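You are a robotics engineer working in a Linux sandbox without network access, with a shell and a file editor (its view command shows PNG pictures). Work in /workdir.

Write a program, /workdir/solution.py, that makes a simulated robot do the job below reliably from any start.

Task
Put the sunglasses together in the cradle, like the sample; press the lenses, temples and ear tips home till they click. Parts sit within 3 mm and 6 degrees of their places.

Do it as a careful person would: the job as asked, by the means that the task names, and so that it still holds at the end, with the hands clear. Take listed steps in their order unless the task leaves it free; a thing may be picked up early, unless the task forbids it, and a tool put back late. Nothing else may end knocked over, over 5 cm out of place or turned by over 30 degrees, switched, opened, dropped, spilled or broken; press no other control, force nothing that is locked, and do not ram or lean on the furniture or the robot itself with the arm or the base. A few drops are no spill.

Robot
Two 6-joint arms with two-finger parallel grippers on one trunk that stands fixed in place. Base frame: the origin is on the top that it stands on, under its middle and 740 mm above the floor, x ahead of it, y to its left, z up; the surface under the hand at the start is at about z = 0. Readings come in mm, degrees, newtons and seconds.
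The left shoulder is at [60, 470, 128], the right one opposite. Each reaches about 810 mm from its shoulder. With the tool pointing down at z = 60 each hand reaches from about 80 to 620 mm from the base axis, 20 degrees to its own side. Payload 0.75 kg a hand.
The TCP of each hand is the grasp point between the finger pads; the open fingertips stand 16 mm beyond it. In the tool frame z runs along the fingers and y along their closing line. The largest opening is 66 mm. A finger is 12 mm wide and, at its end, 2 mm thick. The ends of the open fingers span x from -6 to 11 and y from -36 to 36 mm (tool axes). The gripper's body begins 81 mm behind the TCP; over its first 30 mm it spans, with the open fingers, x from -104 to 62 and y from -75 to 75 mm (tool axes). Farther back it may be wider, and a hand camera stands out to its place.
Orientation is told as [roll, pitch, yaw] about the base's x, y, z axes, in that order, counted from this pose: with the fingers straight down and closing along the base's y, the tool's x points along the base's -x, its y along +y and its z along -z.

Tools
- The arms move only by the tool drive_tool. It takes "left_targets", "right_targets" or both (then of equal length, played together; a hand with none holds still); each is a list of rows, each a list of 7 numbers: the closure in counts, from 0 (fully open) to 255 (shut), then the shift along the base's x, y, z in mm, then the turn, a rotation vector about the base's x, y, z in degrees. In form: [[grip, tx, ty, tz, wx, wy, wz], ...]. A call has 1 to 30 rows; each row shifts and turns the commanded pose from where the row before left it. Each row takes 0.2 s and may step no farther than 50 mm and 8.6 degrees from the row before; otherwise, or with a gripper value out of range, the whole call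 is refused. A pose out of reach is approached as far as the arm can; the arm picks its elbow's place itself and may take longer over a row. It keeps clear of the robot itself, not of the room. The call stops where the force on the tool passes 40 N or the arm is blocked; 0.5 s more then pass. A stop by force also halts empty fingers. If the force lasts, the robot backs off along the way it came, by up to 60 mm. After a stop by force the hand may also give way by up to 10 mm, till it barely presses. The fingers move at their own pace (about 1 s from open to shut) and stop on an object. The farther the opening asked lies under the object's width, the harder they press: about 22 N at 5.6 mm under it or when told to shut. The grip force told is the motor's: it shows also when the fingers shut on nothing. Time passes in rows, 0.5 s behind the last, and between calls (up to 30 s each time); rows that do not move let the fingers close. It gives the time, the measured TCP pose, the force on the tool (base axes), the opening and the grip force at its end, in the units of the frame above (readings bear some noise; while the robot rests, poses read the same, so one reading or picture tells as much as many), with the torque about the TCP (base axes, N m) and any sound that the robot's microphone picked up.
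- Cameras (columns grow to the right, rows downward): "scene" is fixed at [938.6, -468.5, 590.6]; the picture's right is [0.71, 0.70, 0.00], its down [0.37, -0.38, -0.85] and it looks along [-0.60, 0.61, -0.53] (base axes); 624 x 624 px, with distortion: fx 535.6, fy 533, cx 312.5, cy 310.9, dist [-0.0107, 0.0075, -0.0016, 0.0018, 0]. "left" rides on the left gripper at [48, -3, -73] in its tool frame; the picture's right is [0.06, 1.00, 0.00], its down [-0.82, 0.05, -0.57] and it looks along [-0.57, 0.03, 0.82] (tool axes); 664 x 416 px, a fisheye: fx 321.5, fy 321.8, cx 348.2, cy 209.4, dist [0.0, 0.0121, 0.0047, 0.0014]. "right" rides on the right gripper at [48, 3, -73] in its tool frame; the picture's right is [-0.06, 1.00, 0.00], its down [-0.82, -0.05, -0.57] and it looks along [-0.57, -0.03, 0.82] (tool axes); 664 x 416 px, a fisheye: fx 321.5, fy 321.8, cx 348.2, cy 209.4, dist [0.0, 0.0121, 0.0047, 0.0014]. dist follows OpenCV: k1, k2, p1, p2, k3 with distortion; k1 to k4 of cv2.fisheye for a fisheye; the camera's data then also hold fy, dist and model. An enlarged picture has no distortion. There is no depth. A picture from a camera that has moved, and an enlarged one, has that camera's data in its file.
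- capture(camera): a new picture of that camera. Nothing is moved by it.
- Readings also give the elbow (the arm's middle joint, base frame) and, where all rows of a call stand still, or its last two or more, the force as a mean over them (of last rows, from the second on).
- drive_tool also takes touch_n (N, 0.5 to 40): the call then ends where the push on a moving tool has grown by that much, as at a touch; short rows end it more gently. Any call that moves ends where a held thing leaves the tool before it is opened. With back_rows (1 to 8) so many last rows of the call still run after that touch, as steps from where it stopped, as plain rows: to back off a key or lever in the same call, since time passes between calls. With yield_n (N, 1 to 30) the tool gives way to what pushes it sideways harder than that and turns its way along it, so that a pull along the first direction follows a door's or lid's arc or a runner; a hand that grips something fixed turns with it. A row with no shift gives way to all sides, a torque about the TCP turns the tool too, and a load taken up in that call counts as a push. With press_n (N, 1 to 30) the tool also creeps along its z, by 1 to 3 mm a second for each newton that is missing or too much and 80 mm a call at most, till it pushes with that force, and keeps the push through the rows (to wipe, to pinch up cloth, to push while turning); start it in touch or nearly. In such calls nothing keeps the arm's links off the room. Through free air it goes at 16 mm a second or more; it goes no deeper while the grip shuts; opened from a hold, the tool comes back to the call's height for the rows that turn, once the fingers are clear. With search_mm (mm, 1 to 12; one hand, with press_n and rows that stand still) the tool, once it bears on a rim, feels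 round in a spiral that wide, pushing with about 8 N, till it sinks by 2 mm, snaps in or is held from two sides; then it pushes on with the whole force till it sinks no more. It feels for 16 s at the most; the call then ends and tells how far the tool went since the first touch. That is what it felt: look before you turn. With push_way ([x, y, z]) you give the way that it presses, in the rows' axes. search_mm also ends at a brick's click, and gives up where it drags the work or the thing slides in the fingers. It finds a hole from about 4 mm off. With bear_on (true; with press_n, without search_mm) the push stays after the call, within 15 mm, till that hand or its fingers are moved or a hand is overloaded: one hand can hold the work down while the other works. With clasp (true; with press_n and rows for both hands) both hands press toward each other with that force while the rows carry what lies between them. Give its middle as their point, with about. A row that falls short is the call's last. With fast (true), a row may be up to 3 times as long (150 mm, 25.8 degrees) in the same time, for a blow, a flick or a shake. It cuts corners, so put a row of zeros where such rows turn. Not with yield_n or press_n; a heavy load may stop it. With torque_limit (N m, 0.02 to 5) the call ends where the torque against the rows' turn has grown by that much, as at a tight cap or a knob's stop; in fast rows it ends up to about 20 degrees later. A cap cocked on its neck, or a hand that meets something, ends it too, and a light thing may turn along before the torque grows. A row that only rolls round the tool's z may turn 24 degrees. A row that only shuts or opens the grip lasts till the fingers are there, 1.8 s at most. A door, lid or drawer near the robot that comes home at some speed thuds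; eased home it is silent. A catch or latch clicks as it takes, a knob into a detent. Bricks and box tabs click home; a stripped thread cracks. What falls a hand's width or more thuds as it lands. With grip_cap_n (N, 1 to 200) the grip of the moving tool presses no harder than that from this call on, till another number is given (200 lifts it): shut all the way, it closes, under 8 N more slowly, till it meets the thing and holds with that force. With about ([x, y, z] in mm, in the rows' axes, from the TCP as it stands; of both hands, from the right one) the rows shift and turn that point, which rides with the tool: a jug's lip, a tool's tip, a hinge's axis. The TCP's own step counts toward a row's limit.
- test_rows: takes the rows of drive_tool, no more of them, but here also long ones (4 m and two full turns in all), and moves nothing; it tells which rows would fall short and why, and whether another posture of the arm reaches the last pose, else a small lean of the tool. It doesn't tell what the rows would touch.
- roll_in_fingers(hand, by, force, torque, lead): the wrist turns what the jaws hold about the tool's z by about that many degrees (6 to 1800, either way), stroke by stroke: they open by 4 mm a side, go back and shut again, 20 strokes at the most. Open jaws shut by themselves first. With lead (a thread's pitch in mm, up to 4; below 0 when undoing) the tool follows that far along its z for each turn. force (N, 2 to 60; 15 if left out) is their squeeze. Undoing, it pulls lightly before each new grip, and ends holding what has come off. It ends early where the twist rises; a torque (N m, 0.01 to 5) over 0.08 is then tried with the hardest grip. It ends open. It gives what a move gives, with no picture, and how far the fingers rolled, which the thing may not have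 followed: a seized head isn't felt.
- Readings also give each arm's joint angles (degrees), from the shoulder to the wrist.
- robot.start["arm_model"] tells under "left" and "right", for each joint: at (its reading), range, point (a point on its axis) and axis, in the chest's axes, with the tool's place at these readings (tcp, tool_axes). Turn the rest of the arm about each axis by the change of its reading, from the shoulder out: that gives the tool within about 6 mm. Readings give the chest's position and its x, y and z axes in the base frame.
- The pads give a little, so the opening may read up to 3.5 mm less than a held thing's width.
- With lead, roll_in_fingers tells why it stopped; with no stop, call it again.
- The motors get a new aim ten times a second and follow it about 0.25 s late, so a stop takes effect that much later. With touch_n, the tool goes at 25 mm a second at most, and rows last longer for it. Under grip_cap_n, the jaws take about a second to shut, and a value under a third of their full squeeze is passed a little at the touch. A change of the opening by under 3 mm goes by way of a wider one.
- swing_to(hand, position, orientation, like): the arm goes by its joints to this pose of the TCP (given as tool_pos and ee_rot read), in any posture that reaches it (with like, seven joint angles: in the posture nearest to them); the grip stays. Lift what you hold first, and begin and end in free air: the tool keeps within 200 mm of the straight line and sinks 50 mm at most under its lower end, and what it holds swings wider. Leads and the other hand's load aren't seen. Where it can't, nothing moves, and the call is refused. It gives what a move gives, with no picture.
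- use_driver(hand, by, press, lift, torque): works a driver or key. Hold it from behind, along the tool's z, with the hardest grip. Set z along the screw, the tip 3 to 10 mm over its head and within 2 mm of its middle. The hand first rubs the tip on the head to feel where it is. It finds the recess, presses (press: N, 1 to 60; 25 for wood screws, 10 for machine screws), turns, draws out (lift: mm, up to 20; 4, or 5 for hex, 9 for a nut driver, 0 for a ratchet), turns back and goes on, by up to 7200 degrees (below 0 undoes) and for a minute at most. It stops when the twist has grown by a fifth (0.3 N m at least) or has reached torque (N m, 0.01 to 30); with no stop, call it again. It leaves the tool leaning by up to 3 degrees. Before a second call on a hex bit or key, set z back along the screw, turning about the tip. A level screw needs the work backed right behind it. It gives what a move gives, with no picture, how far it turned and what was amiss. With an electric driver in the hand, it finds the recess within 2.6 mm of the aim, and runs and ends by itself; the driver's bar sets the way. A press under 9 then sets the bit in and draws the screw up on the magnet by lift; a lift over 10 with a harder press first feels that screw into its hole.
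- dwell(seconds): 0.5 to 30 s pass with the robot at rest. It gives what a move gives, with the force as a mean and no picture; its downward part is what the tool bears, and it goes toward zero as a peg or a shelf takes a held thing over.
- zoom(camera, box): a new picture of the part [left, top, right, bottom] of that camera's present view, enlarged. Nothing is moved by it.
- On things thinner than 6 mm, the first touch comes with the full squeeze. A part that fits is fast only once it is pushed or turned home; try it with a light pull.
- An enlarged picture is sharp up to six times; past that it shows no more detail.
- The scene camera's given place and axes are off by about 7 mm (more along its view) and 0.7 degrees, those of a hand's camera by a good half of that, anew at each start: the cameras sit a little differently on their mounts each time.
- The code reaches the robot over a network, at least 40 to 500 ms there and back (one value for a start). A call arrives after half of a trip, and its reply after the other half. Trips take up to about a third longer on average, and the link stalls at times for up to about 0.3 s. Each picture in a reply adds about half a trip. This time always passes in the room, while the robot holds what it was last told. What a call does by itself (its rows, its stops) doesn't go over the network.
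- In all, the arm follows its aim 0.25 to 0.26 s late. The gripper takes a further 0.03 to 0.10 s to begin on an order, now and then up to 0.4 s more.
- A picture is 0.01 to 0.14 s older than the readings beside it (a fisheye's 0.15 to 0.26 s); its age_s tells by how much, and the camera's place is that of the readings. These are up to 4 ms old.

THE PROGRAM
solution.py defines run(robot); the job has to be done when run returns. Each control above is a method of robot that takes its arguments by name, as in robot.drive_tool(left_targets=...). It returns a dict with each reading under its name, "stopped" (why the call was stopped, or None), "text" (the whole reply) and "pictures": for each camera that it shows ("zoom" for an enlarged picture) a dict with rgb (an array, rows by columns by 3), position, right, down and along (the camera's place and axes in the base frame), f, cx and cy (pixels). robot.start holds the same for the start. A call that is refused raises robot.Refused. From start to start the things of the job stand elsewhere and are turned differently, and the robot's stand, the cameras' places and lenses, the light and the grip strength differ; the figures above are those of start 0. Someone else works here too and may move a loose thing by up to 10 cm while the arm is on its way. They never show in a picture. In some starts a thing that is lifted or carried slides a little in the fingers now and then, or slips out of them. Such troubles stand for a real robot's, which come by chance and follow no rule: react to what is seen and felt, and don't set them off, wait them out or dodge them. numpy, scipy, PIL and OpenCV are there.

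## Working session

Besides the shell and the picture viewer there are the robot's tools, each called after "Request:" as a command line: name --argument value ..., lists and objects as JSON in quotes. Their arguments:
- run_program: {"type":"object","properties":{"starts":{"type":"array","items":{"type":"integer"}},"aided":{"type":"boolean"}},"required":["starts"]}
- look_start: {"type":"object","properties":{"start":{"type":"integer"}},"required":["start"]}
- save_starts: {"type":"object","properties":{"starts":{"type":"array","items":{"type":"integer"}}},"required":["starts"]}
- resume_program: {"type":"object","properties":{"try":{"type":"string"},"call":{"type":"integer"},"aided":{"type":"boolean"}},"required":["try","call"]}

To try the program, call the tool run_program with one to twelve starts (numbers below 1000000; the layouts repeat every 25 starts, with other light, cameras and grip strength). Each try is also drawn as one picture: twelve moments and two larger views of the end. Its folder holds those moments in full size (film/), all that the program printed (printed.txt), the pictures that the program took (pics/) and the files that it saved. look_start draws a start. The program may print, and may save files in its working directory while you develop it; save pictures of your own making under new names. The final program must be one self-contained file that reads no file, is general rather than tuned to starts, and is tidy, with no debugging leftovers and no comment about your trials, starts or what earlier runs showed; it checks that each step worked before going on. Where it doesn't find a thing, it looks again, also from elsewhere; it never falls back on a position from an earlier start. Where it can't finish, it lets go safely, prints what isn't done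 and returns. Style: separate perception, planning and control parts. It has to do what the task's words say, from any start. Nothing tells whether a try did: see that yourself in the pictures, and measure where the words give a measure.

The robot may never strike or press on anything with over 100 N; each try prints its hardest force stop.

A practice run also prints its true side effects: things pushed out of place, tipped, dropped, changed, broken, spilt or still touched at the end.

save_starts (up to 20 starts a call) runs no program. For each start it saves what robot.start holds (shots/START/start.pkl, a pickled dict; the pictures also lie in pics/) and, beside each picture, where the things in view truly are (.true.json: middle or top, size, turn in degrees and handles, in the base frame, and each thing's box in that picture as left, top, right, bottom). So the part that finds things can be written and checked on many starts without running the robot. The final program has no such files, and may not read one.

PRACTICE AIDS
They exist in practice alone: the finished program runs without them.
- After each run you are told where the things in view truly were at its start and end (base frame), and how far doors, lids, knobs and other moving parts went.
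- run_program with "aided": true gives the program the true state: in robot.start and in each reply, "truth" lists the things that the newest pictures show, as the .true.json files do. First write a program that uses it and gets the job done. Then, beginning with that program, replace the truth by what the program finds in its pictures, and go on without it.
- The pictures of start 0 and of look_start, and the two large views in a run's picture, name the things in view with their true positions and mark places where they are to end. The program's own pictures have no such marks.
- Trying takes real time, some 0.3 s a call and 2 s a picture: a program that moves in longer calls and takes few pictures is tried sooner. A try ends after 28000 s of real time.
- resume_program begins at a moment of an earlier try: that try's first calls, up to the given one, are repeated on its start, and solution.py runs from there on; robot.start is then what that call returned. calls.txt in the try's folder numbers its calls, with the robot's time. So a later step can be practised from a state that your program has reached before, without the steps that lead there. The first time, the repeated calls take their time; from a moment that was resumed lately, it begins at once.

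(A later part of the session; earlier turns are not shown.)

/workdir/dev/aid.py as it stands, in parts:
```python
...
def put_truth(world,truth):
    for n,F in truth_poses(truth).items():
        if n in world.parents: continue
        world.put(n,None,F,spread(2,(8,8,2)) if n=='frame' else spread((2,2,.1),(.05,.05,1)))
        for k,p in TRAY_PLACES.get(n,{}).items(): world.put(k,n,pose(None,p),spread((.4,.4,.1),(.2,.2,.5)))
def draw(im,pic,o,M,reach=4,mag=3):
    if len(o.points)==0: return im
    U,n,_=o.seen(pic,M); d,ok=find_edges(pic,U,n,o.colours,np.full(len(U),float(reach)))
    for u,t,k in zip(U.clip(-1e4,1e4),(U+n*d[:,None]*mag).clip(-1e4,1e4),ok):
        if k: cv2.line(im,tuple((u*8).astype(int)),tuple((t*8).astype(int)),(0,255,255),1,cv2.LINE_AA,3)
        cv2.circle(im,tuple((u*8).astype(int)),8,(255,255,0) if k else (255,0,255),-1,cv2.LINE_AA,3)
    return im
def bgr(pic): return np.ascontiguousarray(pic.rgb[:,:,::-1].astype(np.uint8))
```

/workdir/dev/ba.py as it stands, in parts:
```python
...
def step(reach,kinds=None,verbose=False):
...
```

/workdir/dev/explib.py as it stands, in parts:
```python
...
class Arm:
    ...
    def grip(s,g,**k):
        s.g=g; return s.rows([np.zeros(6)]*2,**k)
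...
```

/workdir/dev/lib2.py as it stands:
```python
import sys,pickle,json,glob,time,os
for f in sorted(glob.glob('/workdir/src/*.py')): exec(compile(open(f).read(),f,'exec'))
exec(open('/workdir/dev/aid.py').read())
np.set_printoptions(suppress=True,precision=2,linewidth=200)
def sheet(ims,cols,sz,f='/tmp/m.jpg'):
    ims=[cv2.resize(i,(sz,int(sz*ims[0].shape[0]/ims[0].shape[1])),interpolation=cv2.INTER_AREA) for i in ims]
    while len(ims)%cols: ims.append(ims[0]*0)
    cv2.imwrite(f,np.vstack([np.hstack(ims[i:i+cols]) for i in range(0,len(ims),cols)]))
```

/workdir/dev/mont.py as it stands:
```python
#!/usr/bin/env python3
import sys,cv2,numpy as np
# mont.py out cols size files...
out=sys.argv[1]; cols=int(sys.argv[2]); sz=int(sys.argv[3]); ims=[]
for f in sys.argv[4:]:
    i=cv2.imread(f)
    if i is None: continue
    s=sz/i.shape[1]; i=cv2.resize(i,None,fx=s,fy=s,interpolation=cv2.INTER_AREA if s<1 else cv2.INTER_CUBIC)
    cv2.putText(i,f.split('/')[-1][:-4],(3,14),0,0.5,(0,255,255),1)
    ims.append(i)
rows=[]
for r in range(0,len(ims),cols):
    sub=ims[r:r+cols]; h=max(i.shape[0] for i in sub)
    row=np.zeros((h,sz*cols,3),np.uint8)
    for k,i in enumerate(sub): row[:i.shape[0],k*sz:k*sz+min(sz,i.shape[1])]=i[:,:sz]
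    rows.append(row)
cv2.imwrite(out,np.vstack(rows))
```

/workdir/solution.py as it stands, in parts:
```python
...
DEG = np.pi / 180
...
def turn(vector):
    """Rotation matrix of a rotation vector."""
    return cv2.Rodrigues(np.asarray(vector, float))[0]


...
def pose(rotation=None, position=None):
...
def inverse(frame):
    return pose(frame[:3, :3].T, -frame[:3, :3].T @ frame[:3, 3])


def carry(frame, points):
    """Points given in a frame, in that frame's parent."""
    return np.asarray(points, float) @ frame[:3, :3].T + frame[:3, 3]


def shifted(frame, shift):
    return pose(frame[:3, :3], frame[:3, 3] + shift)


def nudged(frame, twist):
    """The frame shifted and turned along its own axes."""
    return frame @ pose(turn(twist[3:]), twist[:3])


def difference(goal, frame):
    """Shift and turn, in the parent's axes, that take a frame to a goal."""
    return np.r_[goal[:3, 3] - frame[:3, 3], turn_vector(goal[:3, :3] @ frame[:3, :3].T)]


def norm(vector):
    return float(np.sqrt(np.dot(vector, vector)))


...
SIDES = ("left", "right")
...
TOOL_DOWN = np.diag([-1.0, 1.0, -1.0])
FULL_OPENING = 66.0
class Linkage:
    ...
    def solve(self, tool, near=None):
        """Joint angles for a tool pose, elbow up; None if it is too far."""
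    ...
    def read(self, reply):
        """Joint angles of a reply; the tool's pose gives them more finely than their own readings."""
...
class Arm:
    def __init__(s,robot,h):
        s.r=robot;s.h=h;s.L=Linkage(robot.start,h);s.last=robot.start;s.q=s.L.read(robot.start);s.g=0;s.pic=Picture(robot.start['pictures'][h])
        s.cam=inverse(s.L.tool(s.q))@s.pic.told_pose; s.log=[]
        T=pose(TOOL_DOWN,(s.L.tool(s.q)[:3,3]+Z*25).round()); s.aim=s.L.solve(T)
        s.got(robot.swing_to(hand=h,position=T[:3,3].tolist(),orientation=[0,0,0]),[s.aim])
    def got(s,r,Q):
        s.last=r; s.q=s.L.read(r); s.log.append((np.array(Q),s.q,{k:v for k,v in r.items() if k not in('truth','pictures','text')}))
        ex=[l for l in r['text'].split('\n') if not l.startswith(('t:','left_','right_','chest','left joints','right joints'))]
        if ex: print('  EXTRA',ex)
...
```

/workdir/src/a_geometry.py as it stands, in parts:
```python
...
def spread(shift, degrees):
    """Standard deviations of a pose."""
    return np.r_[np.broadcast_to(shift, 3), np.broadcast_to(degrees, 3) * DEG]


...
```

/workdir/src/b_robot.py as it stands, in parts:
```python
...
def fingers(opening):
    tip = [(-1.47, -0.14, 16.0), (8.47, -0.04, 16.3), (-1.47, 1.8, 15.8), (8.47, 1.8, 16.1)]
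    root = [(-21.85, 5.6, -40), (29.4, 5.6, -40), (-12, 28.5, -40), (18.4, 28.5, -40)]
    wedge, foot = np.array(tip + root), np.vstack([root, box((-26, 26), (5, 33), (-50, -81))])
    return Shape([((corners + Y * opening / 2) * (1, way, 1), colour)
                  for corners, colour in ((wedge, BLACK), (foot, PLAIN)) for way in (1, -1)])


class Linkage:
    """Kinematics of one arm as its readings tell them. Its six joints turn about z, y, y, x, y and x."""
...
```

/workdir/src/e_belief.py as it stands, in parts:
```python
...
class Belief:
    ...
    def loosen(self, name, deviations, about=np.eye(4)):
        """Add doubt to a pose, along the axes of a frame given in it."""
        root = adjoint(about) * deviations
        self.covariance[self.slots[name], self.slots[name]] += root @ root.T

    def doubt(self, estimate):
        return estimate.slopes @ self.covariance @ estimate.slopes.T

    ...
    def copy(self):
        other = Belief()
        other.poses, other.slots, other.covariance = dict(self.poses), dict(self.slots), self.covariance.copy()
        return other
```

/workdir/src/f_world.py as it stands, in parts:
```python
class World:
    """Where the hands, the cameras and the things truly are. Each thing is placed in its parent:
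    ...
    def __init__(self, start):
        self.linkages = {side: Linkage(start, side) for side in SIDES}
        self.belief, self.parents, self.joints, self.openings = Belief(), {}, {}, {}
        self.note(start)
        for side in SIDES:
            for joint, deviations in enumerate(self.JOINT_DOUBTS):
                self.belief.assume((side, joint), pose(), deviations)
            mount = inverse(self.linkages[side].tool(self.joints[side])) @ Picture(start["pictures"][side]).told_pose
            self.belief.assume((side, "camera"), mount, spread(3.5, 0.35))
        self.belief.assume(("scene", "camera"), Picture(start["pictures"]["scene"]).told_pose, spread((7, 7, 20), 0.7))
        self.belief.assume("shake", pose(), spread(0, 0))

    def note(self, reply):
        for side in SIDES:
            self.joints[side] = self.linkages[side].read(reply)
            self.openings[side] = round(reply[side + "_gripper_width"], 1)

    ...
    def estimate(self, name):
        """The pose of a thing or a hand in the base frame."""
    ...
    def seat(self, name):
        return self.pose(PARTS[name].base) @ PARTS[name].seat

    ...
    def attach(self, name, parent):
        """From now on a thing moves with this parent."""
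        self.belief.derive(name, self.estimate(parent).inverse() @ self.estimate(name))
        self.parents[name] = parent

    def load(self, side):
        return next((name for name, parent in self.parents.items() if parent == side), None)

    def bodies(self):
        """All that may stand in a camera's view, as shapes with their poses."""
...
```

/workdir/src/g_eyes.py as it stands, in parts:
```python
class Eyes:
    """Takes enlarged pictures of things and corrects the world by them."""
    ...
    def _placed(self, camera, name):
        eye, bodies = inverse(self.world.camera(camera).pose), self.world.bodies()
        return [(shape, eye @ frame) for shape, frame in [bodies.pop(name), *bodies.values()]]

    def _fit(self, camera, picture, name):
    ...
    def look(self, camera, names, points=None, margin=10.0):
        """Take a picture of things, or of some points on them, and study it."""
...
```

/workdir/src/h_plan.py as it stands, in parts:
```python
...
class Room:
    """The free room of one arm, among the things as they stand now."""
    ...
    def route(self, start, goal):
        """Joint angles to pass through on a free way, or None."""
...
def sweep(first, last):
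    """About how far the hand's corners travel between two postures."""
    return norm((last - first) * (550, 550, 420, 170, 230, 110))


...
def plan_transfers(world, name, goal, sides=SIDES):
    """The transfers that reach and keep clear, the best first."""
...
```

```bash
cd /workdir; cat > src/k_arm.py <<'E'
# ======================================================================================
# Control: one arm.
# ======================================================================================

class Trouble(Exception):
    """A step has not worked."""


class Arm:
    """The joints are soft: each rests off its aim by a sag, and by a band of friction against its motion."""

    BANDS = np.array([0.25, 0.57, 0.43, 0.12, 0.06, 0.35]) * DEG

    def __init__(self, robot, world, side):
        self.robot, self.world, self.side, self.linkage = robot, world, side, world.linkages[side]
        self.closure, self.sag = 0, np.array([0, -0.9, -0.4, 0, 0, 0]) * DEG
        self.aim = self.joints + self.sag

    @property
    def joints(self):
        return self.world.joints[self.side]

    def anchor(self):
        """Make the robot's commanded pose the known aim."""
        tool = self.linkage.tool(self.aim)
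        angles = Rotation.from_matrix(tool[:3, :3] @ TOOL_DOWN).as_euler("xyz", degrees=True)
        self.world.note(self.robot.swing_to(hand=self.side, position=tool[:3, 3].tolist(), orientation=angles.tolist()))

    def drive(self, aims, **options):
        """Run a row for each of these joint aims."""
        for first in range(0, len(aims), 30):
            tools = [self.linkage.tool(q) for q in [self.aim, *aims[first:first + 30]]]
            rows = [[self.closure, *(difference(after, before) / spread(1, 1)).tolist()] for before, after in itertools.pairwise(tools)]
            reply = self.robot.drive_tool(**{self.side + "_targets": rows}, **options)
            self.world.note(reply)
            self.aim = aims[first + len(rows) - 1]
            if reply["stopped"] or "out of reach" in reply["text"]:
                self.aim = self.joints + self.sag
                break
        return reply

    def follow(self, postures, **options):
        """Pass through postures, a row for each, leading every joint by its friction."""
        steps = np.diff([self.joints, *postures], axis=0)
        return self.drive(postures + self.sag + self.BANDS * np.tanh(steps / (0.06 * DEG)), **options)

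    def travel(self, goal):
        """Go to a posture by a free route."""
        way = Room(self.world, self.side).route(self.joints, goal)
        if way is None:
            raise Trouble(f"the {self.side} arm has no free way")
        fine = np.vstack([np.linspace(first, last, int(sweep(first, last) / 8) + 2) for first, last in itertools.pairwise(way)])
        steps = np.array([difference(*pair) for pair in itertools.pairwise(map(self.linkage.tool, fine))]) / spread(38, 7)
        times = np.r_[0, np.cumsum(np.linalg.norm(steps.reshape(-1, 2, 3), axis=2).max(1))]
        marks = np.r_[np.arange(0.5, times[-1] - 0.5), max(times[-1] - 0.3, 0), times[-1]]
        self.follow(np.array([np.interp(marks, times, joint) for joint in fine.T]).T)

    def posture(self, tool):
        q = self.world.solve(self.side, tool, self.joints)
        if q is None:
            raise Trouble(f"a place is out of the {self.side} arm's reach")
        return q

    def glide(self, goal, stride=10.0, **options):
        """Take the tool straight to a pose."""
        start = self.world.tool(self.side)
        way = difference(goal, start)
        count = int(max(norm(way[:3]) / stride, norm(way[3:]) / (5 * DEG))) + 1
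        tools = [pose(turn(step[3:]) @ start[:3, :3], start[:3, 3] + step[:3]) for step in np.linspace(0, way, count + 1)[1:]]
        return self.follow(np.array([self.posture(tool) for tool in tools]), **options)

    def settle(self, goal, point=FINGERTIP, tolerance=0.7, tries=8):
        """Bring a point of the tool to its place, in free air."""
        target = self.posture(goal)
        for _ in range(tries):
            miss = carry(goal, point) - carry(self.world.tool(self.side), point)
            print('   settle', miss.round(2), ((target - self.joints) / DEG).round(2), (self.sag / DEG).round(2))  # DEV
            if norm(miss) < tolerance:
                return True
            self.follow(np.array([target]))
            self.sag = self.sag + (target - self.joints) * (0.5, 0.7, 0.6, 0.4, 0.4, 0.4)
        return False

    def open_to(self, opening):
        self.closure = int(np.clip(round(255 * (1 - opening / FULL_OPENING)), 0, 255))
        return self.drive([self.aim])


E
cat > dev/h.py <<'E'
# ---- dev harness
import pickle,os,time,traceback
np.set_printoptions(suppress=True,precision=2,linewidth=200)
class Proxy:
    def __init__(s,robot,n=0): s.r=robot; s.n=n; s.log=[]; s.start=robot.start; s.Refused=robot.Refused; s.truth={}; s.pics=[]; s.upd(robot.start)
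    def upd(s,r):
        for t in r.get('truth') or []:
            if 'size' in t: s.truth[t['name']]=t
    def __getattr__(s,k):
        f=getattr(s.r,k)
        def call(**a):
            r=f(**a); s.n+=1; s.upd(r); s.last=r
            s.log.append((s.n,k,a,{x:v for x,v in r.items() if x not in('pictures','text')}))
            for p in r.get('pictures',{}).values(): s.pics.append((s.n,a.get('camera'),{x:v for x,v in p.items() if x!='rgb'}))
            ex=[l for l in r['text'].split('\n') if l and not l.startswith(('t:','left_','right_','chest','left joints','right joints'))]
            if (ex or r.get('stopped')) and k not in('zoom','capture'): print(f'  [{s.n}] EXTRA',ex,r.get('stopped'))
            return r
        return call
def state_of(w): return dict(poses=w.belief.poses,slots=w.belief.slots,cov=w.belief.covariance.copy(),parents=dict(w.parents),joints=dict(w.joints),openings=dict(w.openings))
def set_state(w,s):
    w.belief.poses,w.belief.slots,w.belief.covariance,w.parents,w.joints,w.openings=dict(s['poses']),dict(s['slots']),s['cov'].copy(),dict(s['parents']),dict(s['joints']),dict(s['openings'])
STUDIES=[]
_study=Eyes.study; _fit=Eyes._fit
def study(s,camera,picture,names):
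    s.im=bgr(picture); s.txt=[]
    st=state_of(s.world); st['cov']=st['cov'].astype(np.float64); st['poses']=dict(st['poses'])
    STUDIES.append(dict(n=s.robot.n,camera=camera,names=names,state=st))
    r=_study(s,camera,picture,names)
    cv2.putText(s.im,f'{s.robot.n} {camera}',(4,s.im.shape[0]-6),0,.7,(0,255,255),2); cv2.imwrite(f'ov_{s.robot.n:04d}.jpg',s.im)
    print(f'  [{s.robot.n}] look {camera}:','; '.join(s.txt)); return r
def fit_(s,camera,picture,name):
    r=_fit(s,camera,picture,name)
    if r is None: s.txt.append(f'{name} hidden'); return r
    f=s.last_fit; draw(s.im,picture,f.outline,nudged(f.guess,f.twist))
    s.txt.append(f'{name} {f.support:.2f}{"" if r else "!"} n{len(f.outline.points)} {f.twist[:3].round(2)} {(f.twist[3:]/DEG).round(1)}'); return r
Eyes.study=study; Eyes._fit=fit_
class Ctx:
    def __init__(s,robot,ck=None):
        if ck:
            d=pickle.load(open(ck,'rb')); s.robot=Proxy(robot,d['n']); s.robot.start=d['start']; s.robot.truth=d['truth']
        else: s.robot=Proxy(robot)
        s.world=World(s.robot.start); s.eyes=Eyes(s.robot,s.world); s.arms={h:Arm(s.robot,s.world,h) for h in SIDES}; s.extra={}
        if ck:
            set_state(s.world,d['world']); s.extra=d['extra']
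            for h,a in s.arms.items(): a.__dict__.update(d['arms'][h])
    def save(s,name):
        print('CHECKPOINT',name,s.robot.n)
        pickle.dump(dict(n=s.robot.n,start=s.robot.start,truth=s.robot.truth,world=state_of(s.world),extra=s.extra,arms={h:{k:v for k,v in a.__dict__.items() if k not in('robot','world','linkage')} for h,a in s.arms.items()}),open(f'ck_{s.robot.n}.pkl','wb'))
    def end(s): pickle.dump(dict(log=s.robot.log,pics=s.robot.pics,studies=STUDIES,start=s.robot.start),open('log.pkl','wb'))
def run(robot):
    c=Ctx(robot,CK)
    try: main(c)
    except Exception: print(traceback.format_exc())
    finally: c.end()
def polar_pose(L,heading,r,z,pitch):
    h=heading*DEG*(1 if L.side=='right' else -1)
    return pose(turn(Z*h)@turn(Y*pitch*DEG)@TOOL_DOWN,[L.shoulder[0]+r*np.cos(h),L.shoulder[1]+r*np.sin(h),z])
def fmt(d): return f'{d[:3].round(2)} {(d[3:]/DEG).round(1)}'
def off(w,n): return fmt(difference(inverse(w.seat(n))@w.pose(n),pose()))
def sd(w,a,b=None):
    e=w.estimate(a) if b is None else w.estimate(b).inverse()@w.estimate(a)
    return fmt(np.sqrt(np.diag(w.belief.doubt(e))))
E
cat > dev/build.sh <<'E'
#!/bin/bash
cd /workdir; cat src/*.py dev/aid.py dev/h.py "$@" > solution.py; python3 -c "import ast;ast.parse(open('/workdir/solution.py').read())"
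E
chmod +x dev/build.sh
cat > dev/x1.py <<'E'
CK=None
def main(c):
    w,e,A,r=c.world,c.eyes,c.arms,c.robot
    print(os.getcwd(),os.path.exists('/workdir/runs'))
    for h,a in A.items():
        a.aim=a.linkage.solve(pose(TOOL_DOWN,w.tool(h)[:3,3]+Z*25)); a.anchor()
    put_truth(w,r.truth.values())
    for h,a in A.items():
        a.travel(w.solve(h,polar_pose(a.linkage,50,270,290,10)))
        r.capture(camera=h); put_truth(w,r.truth.values())
        a.travel(w.solve(h,polar_pose(a.linkage,10,270,290,10)))
        for o in (66,35,10):
            a.open_to(o); e.look(h,[h],carry(w.tool(h),fingers(w.openings[h]).points[:16][[0,1,2,3,8,9,10,11]]),22)
    print(list(w.parents))
    c.save('ready')
    n='frame'; t=next(plan_transfers(w,n,w.seat(n))); h=t.side; a=A[h]
    # look at the cradle and frame from the poses that will be used
    for place,name in ((w.seat(n),'cradle'),(w.pose(n),n)):
        T=place@t.grip.tool
        a.travel(w.solve(h,shifted(T,-T[:3,2]*90))); e.look(h,[name],margin=25); print(sd(w,name,h))
    a.open_to(t.grip.width+18)
    T=w.pose(n)@t.grip.tool
    a.glide(shifted(T,-T[:3,2]*25)); a.settle(shifted(T,-T[:3,2]*25),tolerance=1.5); e.look(h,[n,h]); print(sd(w,n,h))
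    T=w.pose(n)@t.grip.tool
    a.glide(T); a.settle(T); e.look(h,[n,h],carry(w.tool(h),[FINGERTIP]),32)
    c.save('at frame')
    x=a.open_to(0); print(x['text'])
    w.belief.loosen(n,spread(1,2),t.grip.tool); w.attach(n,h)
    e.look(h,[n,h]); print('in hand',fmt(difference(inverse(w.belief.poses[n]),t.grip.tool)))
    a.glide(shifted(w.tool(h),Z*40)); w.belief.loosen(n,spread(1,3),t.grip.tool)
    e.look(h,[n,h]); print('in hand',fmt(difference(inverse(w.belief.poses[n]),t.grip.tool)))
    G=lambda z:shifted(w.seat(n),Z*z)@inverse(w.belief.poses[n])
    a.travel(w.solve(h,G(30))); w.belief.loosen(n,spread(1,3),t.grip.tool)
    e.look(h,[n,'cradle']); print('in hand',fmt(difference(inverse(w.belief.poses[n]),t.grip.tool)))
    c.save('over cradle')
    a.glide(G(11)); a.settle(G(11),w.belief.poses[n][:3,3],1.0)
    e.look(h,[n,'cradle']); print(off(w,n),'sd',sd(w,n,'cradle'))
    x=a.glide(G(0),3); w.belief.loosen(n,spread(.5,2),t.grip.tool); e.look(h,[n,'cradle']); print(off(w,n),x[h+'_ft_force'])
    x=a.glide(G(-2),3); w.belief.loosen(n,spread(.5,2),t.grip.tool); e.look(h,[n,'cradle']); print(off(w,n),x[h+'_ft_force'])
    a.open_to(t.grip.width+10); w.attach(n,'cradle'); w.belief.loosen(n,spread(1,2))
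    T=w.tool(h); a.glide(shifted(T,-T[:3,2]*70)); e.look(h,[n,'cradle']); print(off(w,n))
    c.save('frame done')
E
dev/build.sh dev/x1.py
```

```text
(no output)
```

Request:
run_program --starts '[19]' --aided true

```text
start 19: the program ran to its end; ended at 54 s after 61 calls; force stops 0; side effects: none; picture: runs/009_start19/film.png
truly, at the start (base frame, mm): frame cradle middle [277.0, -45.0, 11.0], turned -163.0 degrees; sunglasses frame middle [443.0, -30.0, 7.0], turned 112.0 degrees; left tinted lens middle [305.0, -211.0, 19.0], turned 96.0 degrees; right tinted lens middle [315.0, -299.0, 19.0], turned 96.0 degrees; left temple middle [346.0, 231.0, 62.0], turned 83.0 degrees; right temple middle [355.0, 309.0, 62.0], turned 83.0 degrees; ear tip middle [438.0, 220.0, 41.0], turned 83.0 degrees; ear tip middle [447.0, 299.0, 41.0], turned 83.0 degrees; job tray middle [395.0, 265.0, 14.0], turned 83.0 degrees; job tray middle [266.0, -260.0, 8.0], turned 96.0 degrees; mounted sample middle [117.0, 160.0, 90.0], turned 116.0 degrees
truly, at the end (base frame, mm): frame cradle middle [277.0, -45.0, 11.0], turned -163.0 degrees; sunglasses frame middle [278.0, -48.0, 24.0], turned -159.0 degrees; left tinted lens middle [305.0, -211.0, 19.0], turned 96.0 degrees; right tinted lens middle [315.0, -299.0, 19.0], turned 96.0 degrees; left temple middle [346.0, 231.0, 62.0], turned 83.0 degrees; right temple middle [355.0, 309.0, 62.0], turned 83.0 degrees; ear tip middle [438.0, 220.0, 41.0], turned 83.0 degrees; ear tip middle [447.0, 299.0, 41.0], turned 83.0 degrees; job tray middle [266.0, -260.0, 8.0], turned 96.0 degrees; mounted sample middle [117.0, 160.0, 90.0], turned 116.0 degrees; job tray middle [395.0, 265.0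, 14.0], turned 83.0 degrees
0.  ] [ 0.01 -1.25 -0.79 -0.04  0.15  0.  ]
  [39] look right: frame hidden; right hidden
CHECKPOINT at frame 39
t: 37.1
left_tool_pos: [325.9, 423.3, 291.9]
left_ee_rot: [0.1, 9.8, -9.9]
left_ft_force: [-0.2, -0.6, -0.4]
left_mean force: [-0.85, -0.27, -1.18]
left_ft_torque: [0.06, -0.07, 0.07]
left_gripper_width: 9.9
left_finger_force: 0.0
left_joint angles: [10.0, -9.5, 0.0, 89.0, 0.0, 110.4, 0.0]
left_elbow: [69.1, 468.0, 434.0]
right_tool_pos: [461.2, -100.4, 21.6]
right_ee_rot: [0.1, 0.2, -68.1]
right_ft_force: [0.4, -0.9, -0.1]
right_mean force: [0.04, -0.29, -0.64]
right_ft_torque: [-0.07, 0.01, 0.0]
right_gripper_width: 16.3
right_finger_force: 33.2
right_joint angles: [42.6, 45.2, 0.0, 59.6, 0.2, 75.1, 110.6]
right_elbow: [247.0, -298.0, 296.9]
right joints allow a turn about the tool's z of: [60.0, -280.0]
chest position: [0.1, 0.1, 128.0]
chest axes: [[1.0, 0.0, 0.0], [0.0, 1.0, 0.0], [0.0, 0.0, 1.0]]
  [41] look right: frame hidden; right hidden
in hand [ 0.9  -0.55  0.93] [-0.1 -0.2 -0.1]
  [43] look right: frame hidden; right hidden
in hand [ 0.9  -0.55  0.93] [-0.1 -0.2 -0.1]
  [45] look right: frame hidden; cradle hidden
in hand [ 0.9  -0.55  0.93] [-0.1 -0.2 -0.1]
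CHECKPOINT over cradle 45
   settle [ 0.55 -0.88 -2.33] [-0.07  0.43 -0.26 -0.15  0.34  0.31] [ 0.   -1.26 -0.71 -0.03  0.07 -0.01]
   settle [ 0.16 -0.63 -1.68] [-0.07  0.12  0.15  0.07 -0.18 -0.22] [-0.03 -1.18 -0.62  0.   -0.   -0.1 ]
   settle [ 0.91 -0.16  1.65] [-0.08  0.09 -0.47 -0.07  0.55  0.15] [-0.07 -1.12 -0.9  -0.03  0.22 -0.04]
   settle [0.86 1.25 1.22] [-0.01  0.09 -0.44 -0.03  0.21  0.18] [-0.08 -1.05 -1.17 -0.04  0.3   0.03]
   settle [-0.96 -1.1  -2.67] [ 0.03  0.03  0.5  -0.03 -0.32  0.05] [-0.06 -1.03 -0.86 -0.05  0.17  0.05]
   settle [-1.33 -0.65 -0.87] [ 0.03  0.01  0.22  0.14  0.03 -0.03] [-0.05 -1.02 -0.73  0.    0.18  0.04]
   settle [0.2  0.68 0.95] [ 0.01  0.02 -0.23  0.04  0.12 -0.02] [-0.04 -1.01 -0.87  0.02  0.23  0.03]
   settle [0.18 0.46 0.34] [-0.    0.   -0.08  0.03 -0.02 -0.03] [-0.04 -1.01 -0.92  0.03  0.22  0.02]
  [54] look right: frame hidden; cradle hidden
[ 0.31  0.39 10.66] [ 0.1 -0.1 -0. ] sd [12.68 19.57  7.39] [9.9 9.6 5.2]
  [56] look right: frame hidden; cradle hidden
[ 0.12 -1.85  2.44] [-0.4  0.  -0.1] [-2.8, -1.7, 5.2]
  [58] look right: frame hidden; cradle hidden
[ 0.17 -1.76  0.95] [-0.4 -0.  -0.1] [-2.8, -2.1, 3.5]
  [61] look right: frame hidden; cradle hidden
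[ 0.01 -0.39 -2.14] [ 0.  -0.1 -0. ]
CHECKPOINT frame done 61
```

```bash
cd /workdir; head -60 runs/009_start19/printed.txt; ls runs/009_start19 runs/009_start19/pics; python3 dev/mont.py /tmp/m.jpg 4 330 runs/009_start19/ov_*.jpg
```

```text
/workdir/runs/009_start19 True
  [7] look left: left hidden
  [9] look left: left hidden
  [11] look left: left hidden
  [16] look right: right hidden
  [18] look right: right hidden
  [20] look right: right hidden
['cradle', 'sample', 'frame', 'lens tray', 'left lens', 'right lens', 'temple tray', 'left temple', 'right temple', 'left ear tip', 'right ear tip']
CHECKPOINT ready 20
  [22] look right: cradle hidden
[15.97 16.62  5.62] [2.7 2.5 2.9]
  [24] look right: frame hidden
[18.7  14.55  6.99] [8.3 8.5 3.4]
   settle [0.37 1.28 2.95] [ 0.09 -0.03 -0.52 -0.04  0.37 -0.01] [ 0.  -0.9 -0.4  0.   0.   0. ]
   settle [0.77 0.8  3.05] [ 0.01 -0.04 -0.52  0.    0.38 -0.06] [ 0.   -0.93 -0.71  0.    0.15 -0.02]
   settle [-0.05 -0.13 -1.04] [ 0.   -0.    0.21 -0.02 -0.23  0.05] [ 0.   -0.93 -0.59 -0.01  0.06 -0.  ]
  [29] look right: frame hidden; right hidden
[15.96 12.53  6.94] [8.3 8.5 3.4]
   settle [-0.09  0.06  1.57] [-0.   -0.12 -0.09  0.03  0.2   0.04] [ 0.   -0.93 -0.59 -0.01  0.06 -0.  ]
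   settle [0.47 0.59 1.64] [ 0.01 -0.11 -0.11  0.    0.02  0.05] [ 0.01 -1.01 -0.66 -0.01  0.07  0.01]
   settle [-0.35 -0.51 -1.85] [-0.02 -0.08  0.52  0.01 -0.49  0.03] [ 0.   -1.06 -0.35 -0.   -0.13  0.03]
   settle [0.73 0.34 3.05] [ 0.   -0.06 -0.5  -0.08  0.5  -0.25] [ 0.   -1.11 -0.64 -0.03  0.08 -0.07]
   settle [ 0.44  0.61 -0.44] [-0.02 -0.05  0.17  0.09 -0.4   0.22] [-0.01 -1.14 -0.54  0.   -0.09  0.02]
   settle [ 0.67 -0.27  1.94] [-0.   -0.06 -0.27 -0.17  0.32 -0.04] [-0.01 -1.18 -0.7  -0.06  0.04  0.  ]
   settle [-0.25  0.18 -0.64] [ 0.02 -0.06  0.23  0.04 -0.27 -0.  ] [ 0.   -1.22 -0.56 -0.05 -0.06  0.  ]
   settle [-0.2   0.32  2.35] [ 0.03 -0.04 -0.38  0.03  0.53  0.  ] [ 0.01 -1.25 -0.79 -0.04  0.15  0.  ]
  [39] look right: frame hidden; right hidden
CHECKPOINT at frame 39
t: 37.1
left_tool_pos: [325.9, 423.3, 291.9]
left_ee_rot: [0.1, 9.8, -9.9]
left_ft_force: [-0.2, -0.6, -0.4]
left_mean force: [-0.85, -0.27, -1.18]
left_ft_torque: [0.06, -0.07, 0.07]
left_gripper_width: 9.9
left_finger_force: 0.0
left_joint angles: [10.0, -9.5, 0.0, 89.0, 0.0, 110.4, 0.0]
left_elbow: [69.1, 468.0, 434.0]
right_tool_pos: [461.2, -100.4, 21.6]
right_ee_rot: [0.1, 0.2, -68.1]
right_ft_force: [0.4, -0.9, -0.1]
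right_mean force: [0.04, -0.29, -0.64]
right_ft_torque: [-0.07, 0.01, 0.0]
right_gripper_width: 16.3
right_finger_force: 33.2
right_joint angles: [42.6, 45.2, 0.0, 59.6, 0.2, 75.1, 110.6]
right_elbow: [247.0, -298.0, 296.9]
right joints allow a turn about the tool's z of: [60.0, -280.0]
chest position: [0.1, 0.1, 128.0]
chest axes: [[1.0, 0.0, 0.0], [0.0, 1.0, 0.0], [0.0, 0.0, 1.0]]
  [41] look right: frame hidden; right hidden
in hand [ 0.9  -0.55  0.93] [-0.1 -0.2 -0.1]
  [43] look right: frame hidden; right hidden
in hand [ 0.9  -0.55  0.93] [-0.1 -0.2 -0.1]
  [45] look right: frame hidden; cradle hidden
in hand [ 0.9  -0.55  0.93] [-0.1 -0.2 -0.1]
CHECKPOINT over cradle 45
   settle [ 0.55 -0.88 -2.33] [-0.07  0.43 -0.26 -0.15  0.34  0.31] [ 0.   -1.26 -0.71 -0.03  0.07 -0.01]
   settle [ 0.16 -0.63 -1.68] [-0.07  0.12  0.15  0.07 -0.18 -0.22] [-0.03 -1.18 -0.62  0.   -0.   -0.1 ]
   settle [ 0.91 -0.16  1.65] [-0.08  0.09 -0.47 -0.07  0.55  0.15] [-0.07 -1.12 -0.9  -0.03  0.22 -0.04]
runs/009_start19:
calls.txt
ck_20.pkl
ck_39.pkl
ck_45.pkl
ck_61.pkl
film
film.png
log.pkl
ov_0007.jpg
ov_0009.jpg
ov_0011.jpg
ov_0016.jpg
ov_0018.jpg
ov_0020.jpg
ov_0022.jpg
ov_0024.jpg
ov_0029.jpg
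ov_0039.jpg
ov_0041.jpg
ov_0043.jpg
ov_0045.jpg
ov_0054.jpg
ov_0056.jpg
ov_0058.jpg
ov_0061.jpg
pics
printed.txt
solution.py

runs/009_start19/pics:
000_left.json
000_left.png
000_right.json
000_right.png
000_scene.json
000_scene.png
004_left.json
004_left.png
008_zoom.json
008_zoom.png
010_zoom.json
010_zoom.png
012_zoom.json
012_zoom.png
015_right.json
015_right.png
018_zoom.json
018_zoom.png
020_zoom.json
020_zoom.png
023_zoom.json
023_zoom.png
025_zoom.json
025_zoom.png
028_zoom.json
028_zoom.png
033_zoom.json
033_zoom.png
045_zoom.json
045_zoom.png
047_zoom.json
047_zoom.png
049_zoom.json
049_zoom.png
052_zoom.json
052_zoom.png
062_zoom.json
062_zoom.png
064_zoom.json
064_zoom.png
066_zoom.json
066_zoom.png
070_zoom.json
070_zoom.png
```

View /tmp/m.jpg

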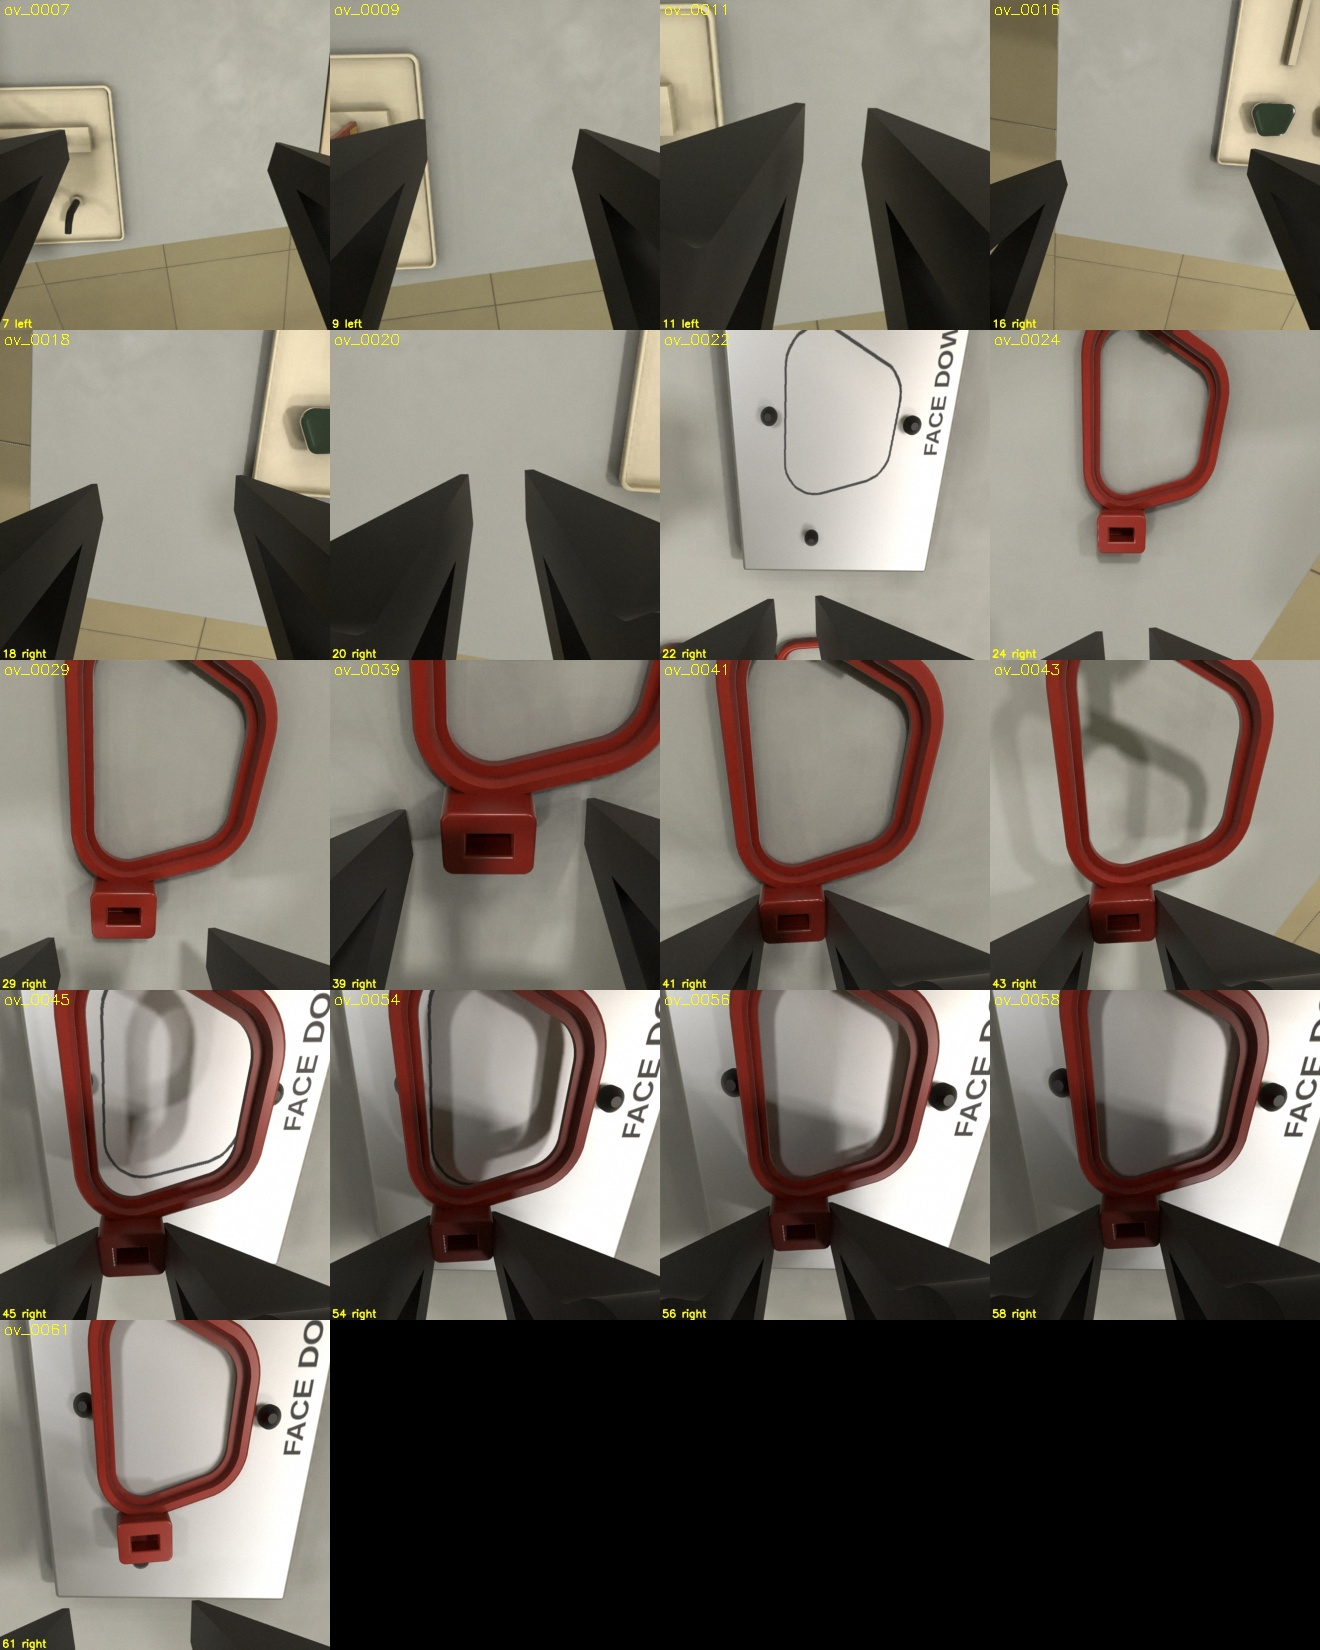

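```bash
cd /workdir; python3 - <<'E'
s=open('src/g_eyes.py').read()
s=s.replace('''self.world.bodies()
''','''self.world.bodies()
        bodies.pop((camera, "hand"), None)
''')
open('src/g_eyes.py','w').write(s)
E
cat >> dev/lib2.py <<'E'
def moves(run,h,T0=None):
    L=pickle.load(open(f'/workdir/runs/{run}/log.pkl','rb')); K=Linkage(L['start'],h); T=T0; out=[]
    for n,k,a,r in L['log']:
        if k=='swing_to' and a['hand']==h: T=pose(Rotation.from_euler('xyz',a['orientation'],degrees=True).as_matrix()@TOOL_DOWN,a['position'])
        if k=='drive_tool' and h+'_targets' in a:
            for row in a[h+'_targets']: T=pose(turn(np.array(row[4:])*DEG)@T[:3,:3],T[:3,3]+row[1:4])
        if h+'_tool_pos' in r and T is not None:
            q=K.read(r); out.append((n,k,a,K.solve(T,q),q,r,T))
    return K,out
E
python3 - <<'E'
exec(open('/workdir/dev/lib2.py').read())
K,M=moves('009_start19','right')
pa=pq=None
for n,k,a,aim,q,r,T in M:
    if n>24 and pa is not None: print(n,len(a['right_targets']),r['t'],'daim',(aim-pa)/DEG,'dq',(q-pq)/DEG,'lag',(aim-q)/DEG,'cart',difference(T,K.tool(q))/spread(1,1),r['right_ft_force'])
    pa,pq=aim,q
E
cat dev/e2.py | head -60
```

```text
25 1 25.2 daim [ 0.  0.  0. -0.  0. -0.] dq [-0.15  0.1  -0.24  0.06  0.17  0.23] lag [-0.13 -0.58 -0.8  -0.12 -0.1   0.3 ] cart [ 3.51  0.99  9.75  0.91 -1.17 -0.43] [-6.8, -5.8, -1.1]
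26 7 27.1 daim [  0.32   1.83  10.01  -0.03 -11.08  -0.37] dq [  0.03   1.61   9.7   -0.08 -11.49  -0.04] lag [ 0.16 -0.36 -0.49 -0.07  0.31 -0.03] cart [ 0.36  2.04  5.93  0.31 -0.44  0.2 ] [0.9, 1.0, 3.1]
27 1 27.9 daim [ 0.15 -0.82 -0.86 -0.03  0.12 -0.04] dq [ 0.08  0.01 -0.   -0.04 -0.01  0.04] lag [ 0.23 -1.19 -1.35 -0.06  0.44 -0.12] cart [ 3.08  5.54 18.37  1.37 -1.58  0.36] [-1.4, -0.3, -1.5]
28 1 28.6 daim [-0.2  -0.12 -0.31  0.08  0.15 -0.22] dq [ 0.   -0.04 -0.72  0.03  0.61 -0.1 ] lag [ 0.03 -1.27 -0.94 -0.01 -0.01 -0.23] cart [ 4.08  4.07 17.02  1.49 -1.65  0.26] [-5.9, -4.2, -1.5]
30 3 29.9 daim [-0.02  2.34  3.21 -0.03 -3.87  0.36] dq [ 0.01  1.55  2.52 -0.06 -4.08  0.01] lag [ 0.01 -0.48 -0.25  0.01  0.2   0.12] cart [ 0.94  1.    5.79  0.36 -0.38 -0.12] [1.7, 0.9, 2.6]
31 1 30.7 daim [-0.01 -1.12 -0.82  0.08  0.12  0.1 ] dq [-0.01 -0.01  0.03  0.03  0.17 -0.01] lag [ 0.01 -1.59 -1.09  0.06  0.15  0.23] cart [ 5.25  5.19 20.79  1.76 -1.82 -0.24] [-1.8, -3.2, -3.2]
32 1 31.4 daim [ 0.06 -0.07 -0.09 -0.05 -0.03  0.06] dq [ 0.03 -0.03 -0.63 -0.01  0.52  0.02] lag [ 0.04 -1.63 -0.55  0.02 -0.4   0.27] cart [ 4.66  4.84 18.5   1.76 -1.88 -0.24] [-3.0, -3.3, -1.4]
33 1 32.3 daim [-0.13 -0.01  1.15  0.02 -0.28 -0.05] dq [-0.02 -0.02  1.01  0.09 -0.99  0.28] lag [-0.07 -1.62 -0.41 -0.05  0.32 -0.05] cart [ 3.34  1.9  17.54  1.12 -1.3  -0.01] [6.9, 7.0, -1.0]
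34 1 33.0 daim [ 0.09  0.03 -1.16 -0.16  0.32 -0.61] dq [ 0.02 -0.01 -0.67 -0.17  0.9  -0.47] lag [-0.   -1.57 -0.9  -0.04 -0.27 -0.2 ] cart [ 5.89  5.16 19.72  1.82 -2.05  0.21] [-2.8, -2.7, -2.9]
35 1 33.8 daim [-0.09  0.03  0.96  0.25 -0.28  0.79] dq [-0.02  0.02  0.44  0.26 -0.72  0.26] lag [-0.08 -1.56 -0.38 -0.06  0.18  0.33] cart [ 3.58  1.96 16.84  1.16 -1.34 -0.4 ] [7.5, 6.8, -0.8]
36 1 34.5 daim [ 0.06 -0.12 -1.02 -0.3   0.25 -0.56] dq [-0.02 -0.   -0.51 -0.21  0.59 -0.03] lag [-0.   -1.67 -0.9  -0.14 -0.17 -0.19] cart [ 5.95  4.77 20.69  1.75 -2.11  0.23] [-3.4, -3.5, -2.2]
37 1 35.3 daim [ 0.09 -0.02  1.    0.2  -0.23  0.16] dq [-0.01 -0.01  0.62  0.01 -0.8  -0.01] lag [ 0.09 -1.68 -0.51  0.05  0.4  -0.03] cart [ 2.22  3.5  18.67  1.25 -1.29  0.11] [7.9, 7.4, -1.2]
38 1 36.0 daim [ 0.05  0.03 -1.09  0.    0.33  0.04] dq [ 0.05 -0.03 -0.52  0.    0.72  0.02] lag [ 0.1  -1.62 -1.09  0.05  0.01 -0.01] cart [ 4.99  6.09 21.14  1.86 -1.95  0.1 ] [-1.9, -3.0, -2.9]
40 1 37.1 daim [ 0.  0. -0. -0.  0.  0.] dq [-0.02 -0.03 -0.02  0.21 -0.22  0.01] lag [ 0.12 -1.59 -1.07 -0.16  0.23 -0.03] cart [ 4.68  5.09 20.74  1.53 -1.9   0.18] [0.4, -0.9, -0.1]
42 5 38.8 daim [-0.11 -2.34 -3.98  0.13  5.91  0.06] dq [ 0.02 -1.86 -3.56 -0.1   5.74 -0.03] lag [-0.01 -2.07 -1.49  0.07  0.4   0.06] cart [ 4.98  4.73 27.65  2.19 -2.28 -0.08] [-0.5, -0.1, -4.1]
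44 14 42.2 daim [ 14.02  -4.75   9.96   0.07  -3.52 -71.63] dq [ 13.85  -5.39   9.21   0.1   -3.55 -70.89] lag [ 0.16 -1.43 -0.73  0.04  0.43 -0.68] cart [ 0.52  3.65 16.8   1.47 -0.93  0.83] [5.5, 7.6, -0.3]
46 2 43.3 daim [-0.41  1.53  1.86  0.05 -2.91 -0.01] dq [-0.02  0.37  1.66  0.21 -2.84 -0.64] lag [-0.24 -0.26 -0.54 -0.12  0.35 -0.05] cart [ 3.08  0.01  5.11  0.31 -0.34 -0.16] [0.3, 1.0, 1.8]
47 1 44.1 daim [-0.05  0.   -0.86 -0.18  0.12  0.7 ] dq [-0.01  0.31 -0.41 -0.22  0.52  0.53] lag [-0.28 -0.57 -0.99 -0.07 -0.05  0.12] cart [ 5.46  3.15 10.35  1.3  -0.95 -0.38] [-6.7, -9.8, 0.4]
48 1 44.8 daim [-0.03  0.06  0.94  0.24 -0.19 -0.79] dq [ 0.01  0.03  0.62  0.14 -0.73 -0.36] lag [-0.32 -0.55 -0.66  0.03  0.49 -0.3 ] cart [ 3.61  0.33  8.36  0.61 -0.38 -0.02] [0.4, 3.2, 2.2]
49 1 45.6 daim [-0.06  0.02 -1.13 -0.23  0.34  0.75] dq [-0.08 -0.01 -0.03 -0.04  0.35 -0.03] lag [-0.3  -0.52 -1.77 -0.16  0.48  0.49] cart [ 6.9   4.42 13.77  1.41 -1.13 -0.74] [-5.5, -7.7, -1.1]
50 1 46.3 daim [ 0.19  0.08 -0.26  0.02  0.08  0.07] dq [-0.04  0.06 -0.94 -0.    0.52  0.13] lag [-0.06 -0.5  -1.09 -0.14  0.04  0.43] cart [ 4.04  4.15 10.23  1.22 -0.97 -0.46] [-5.5, -9.3, -0.4]
51 1 47.1 daim [ 0.16 -0.23  1.16 -0.01 -0.25 -0.11] dq [ 0.01  0.02  0.28 -0.17 -0.34  0.08] lag [ 0.09 -0.74 -0.22  0.03  0.14  0.24] cart [ 0.07  1.82  7.93  0.7  -0.43 -0.16] [3.0, 3.9, 1.1]
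52 1 47.8 daim [-0.01 -0.13  0.13  0.23  0.1  -0.4 ] dq [ 0.02 -0.    0.44  0.1  -0.09 -0.01] lag [ 0.07 -0.87 -0.53  0.16  0.33 -0.15] cart [ 0.49  2.8  10.68  0.98 -0.47  0.18] [4.4, 5.5, 1.6]
53 1 48.6 daim [-0.06  0.03 -0.99 -0.04  0.08  0.02] dq [ 0.01  0.01 -0.14  0.    0.14  0.  ] lag [-0.   -0.85 -1.38  0.12  0.27 -0.14] cart [ 3.43  5.86 14.91  1.7  -0.99  0.11] [-4.7, -6.8, -1.6]
55 4 50.0 daim [-0.04  1.11  1.74 -0.03 -1.75  0.06] dq [ 0.02  0.49  0.74  0.36 -1.64  0.01] lag [-0.07 -0.24 -0.38 -0.27  0.16 -0.08] cart [ 2.2   0.58  4.1   0.24 -0.47  0.09] [-2.8, -1.7, 5.2]
57 2 51.1 daim [-0.05  0.13  0.15 -0.14 -0.29 -0.07] dq [-0.01  0.15  0.04  0.03 -0.1  -0.01] lag [-0.1  -0.26 -0.27 -0.43 -0.03 -0.14] cart [ 2.99  0.24  3.74  0.23 -0.66  0.17] [-2.8, -2.1, 3.5]
59 1 52.2 daim [0. 0. 0. 0. 0. 0.] dq [ 0.01  0.32  0.02 -0.31 -0.03 -0.  ] lag [-0.11 -0.58 -0.29 -0.12  0.   -0.14] cart [ 2.48  1.22  6.82  0.66 -0.58  0.07] [-1.0, -1.3, 1.8]
60 8 54.3 daim [ 0.01 -4.27 -8.87  0.14 11.36  0.19] dq [-0.02 -2.56 -8.27  0.02 11.46  0.01] lag [-0.07 -2.29 -0.89  0.   -0.1   0.04] cart [ 3.04  3.35 25.72  2.73 -1.82 -0.11] [0.8, -0.5, -4.2]
import pickle
def run(robot):
    h='right';st=robot.start;K=Kin(st,h);C=read(st,h);qc=K.ik(C,K.q0);log=[]
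    def send(Q,tag,**k):
        nonlocal C,qc
        rows=[]
        for q in Q:
            T=K.fk(q)[0]; rows.append([0]+[float(v) for v in np.r_[T[:3,3]-C[:3,3],np.degrees(lg(T[:3,:3]@C[:3,:3].T))].round(5)]); C=T; qc=q.copy()
        r=robot.drive_tool(right_targets=rows,**k)
        log.append((tag,np.array(Q),{k:v for k,v in r.items() if k not in('truth','pictures')}))
    G=pose(rv([0,0,0.9])@rv([0,-0.5,0])@DOWN,[340,-60,120]); q1=K.ik(G,qc)
    send(np.linspace(qc,q1,12)[1:],'go')
    D=np.radians([.3,.8,-.65,.1,.15,.3])
    rng=np.random.default_rng(0)
    def dither(q,A=2.0,n=14,tag='d'):
        send([q+D*A*(1-i/n)*(-1)**i for i in range(n)]+[q],tag)
    dither(q1)
    for i in range(15): send([qc+rng.normal(0,2e-5,6)],'tiny')
    for j in range(6):
        st_=np.zeros(6); st_[j]=np.radians([.04,.08,.08,.04,.04,.05][j])
        for sg,n in((1,16),(-1,32),(1,16)):
            for i in range(n): send([qc+sg*st_],'ramp%d'%j)
    for A,n in((2,14),(3.5,14),(3,28)):
      for i in range(15):
        dither(q1+np.radians(rng.uniform(-.7,.7,6)),A,n,'d%g_%d'%(A,n))
    pickle.dump((st['arm_model'],log),open('log.pkl','wb'))
```

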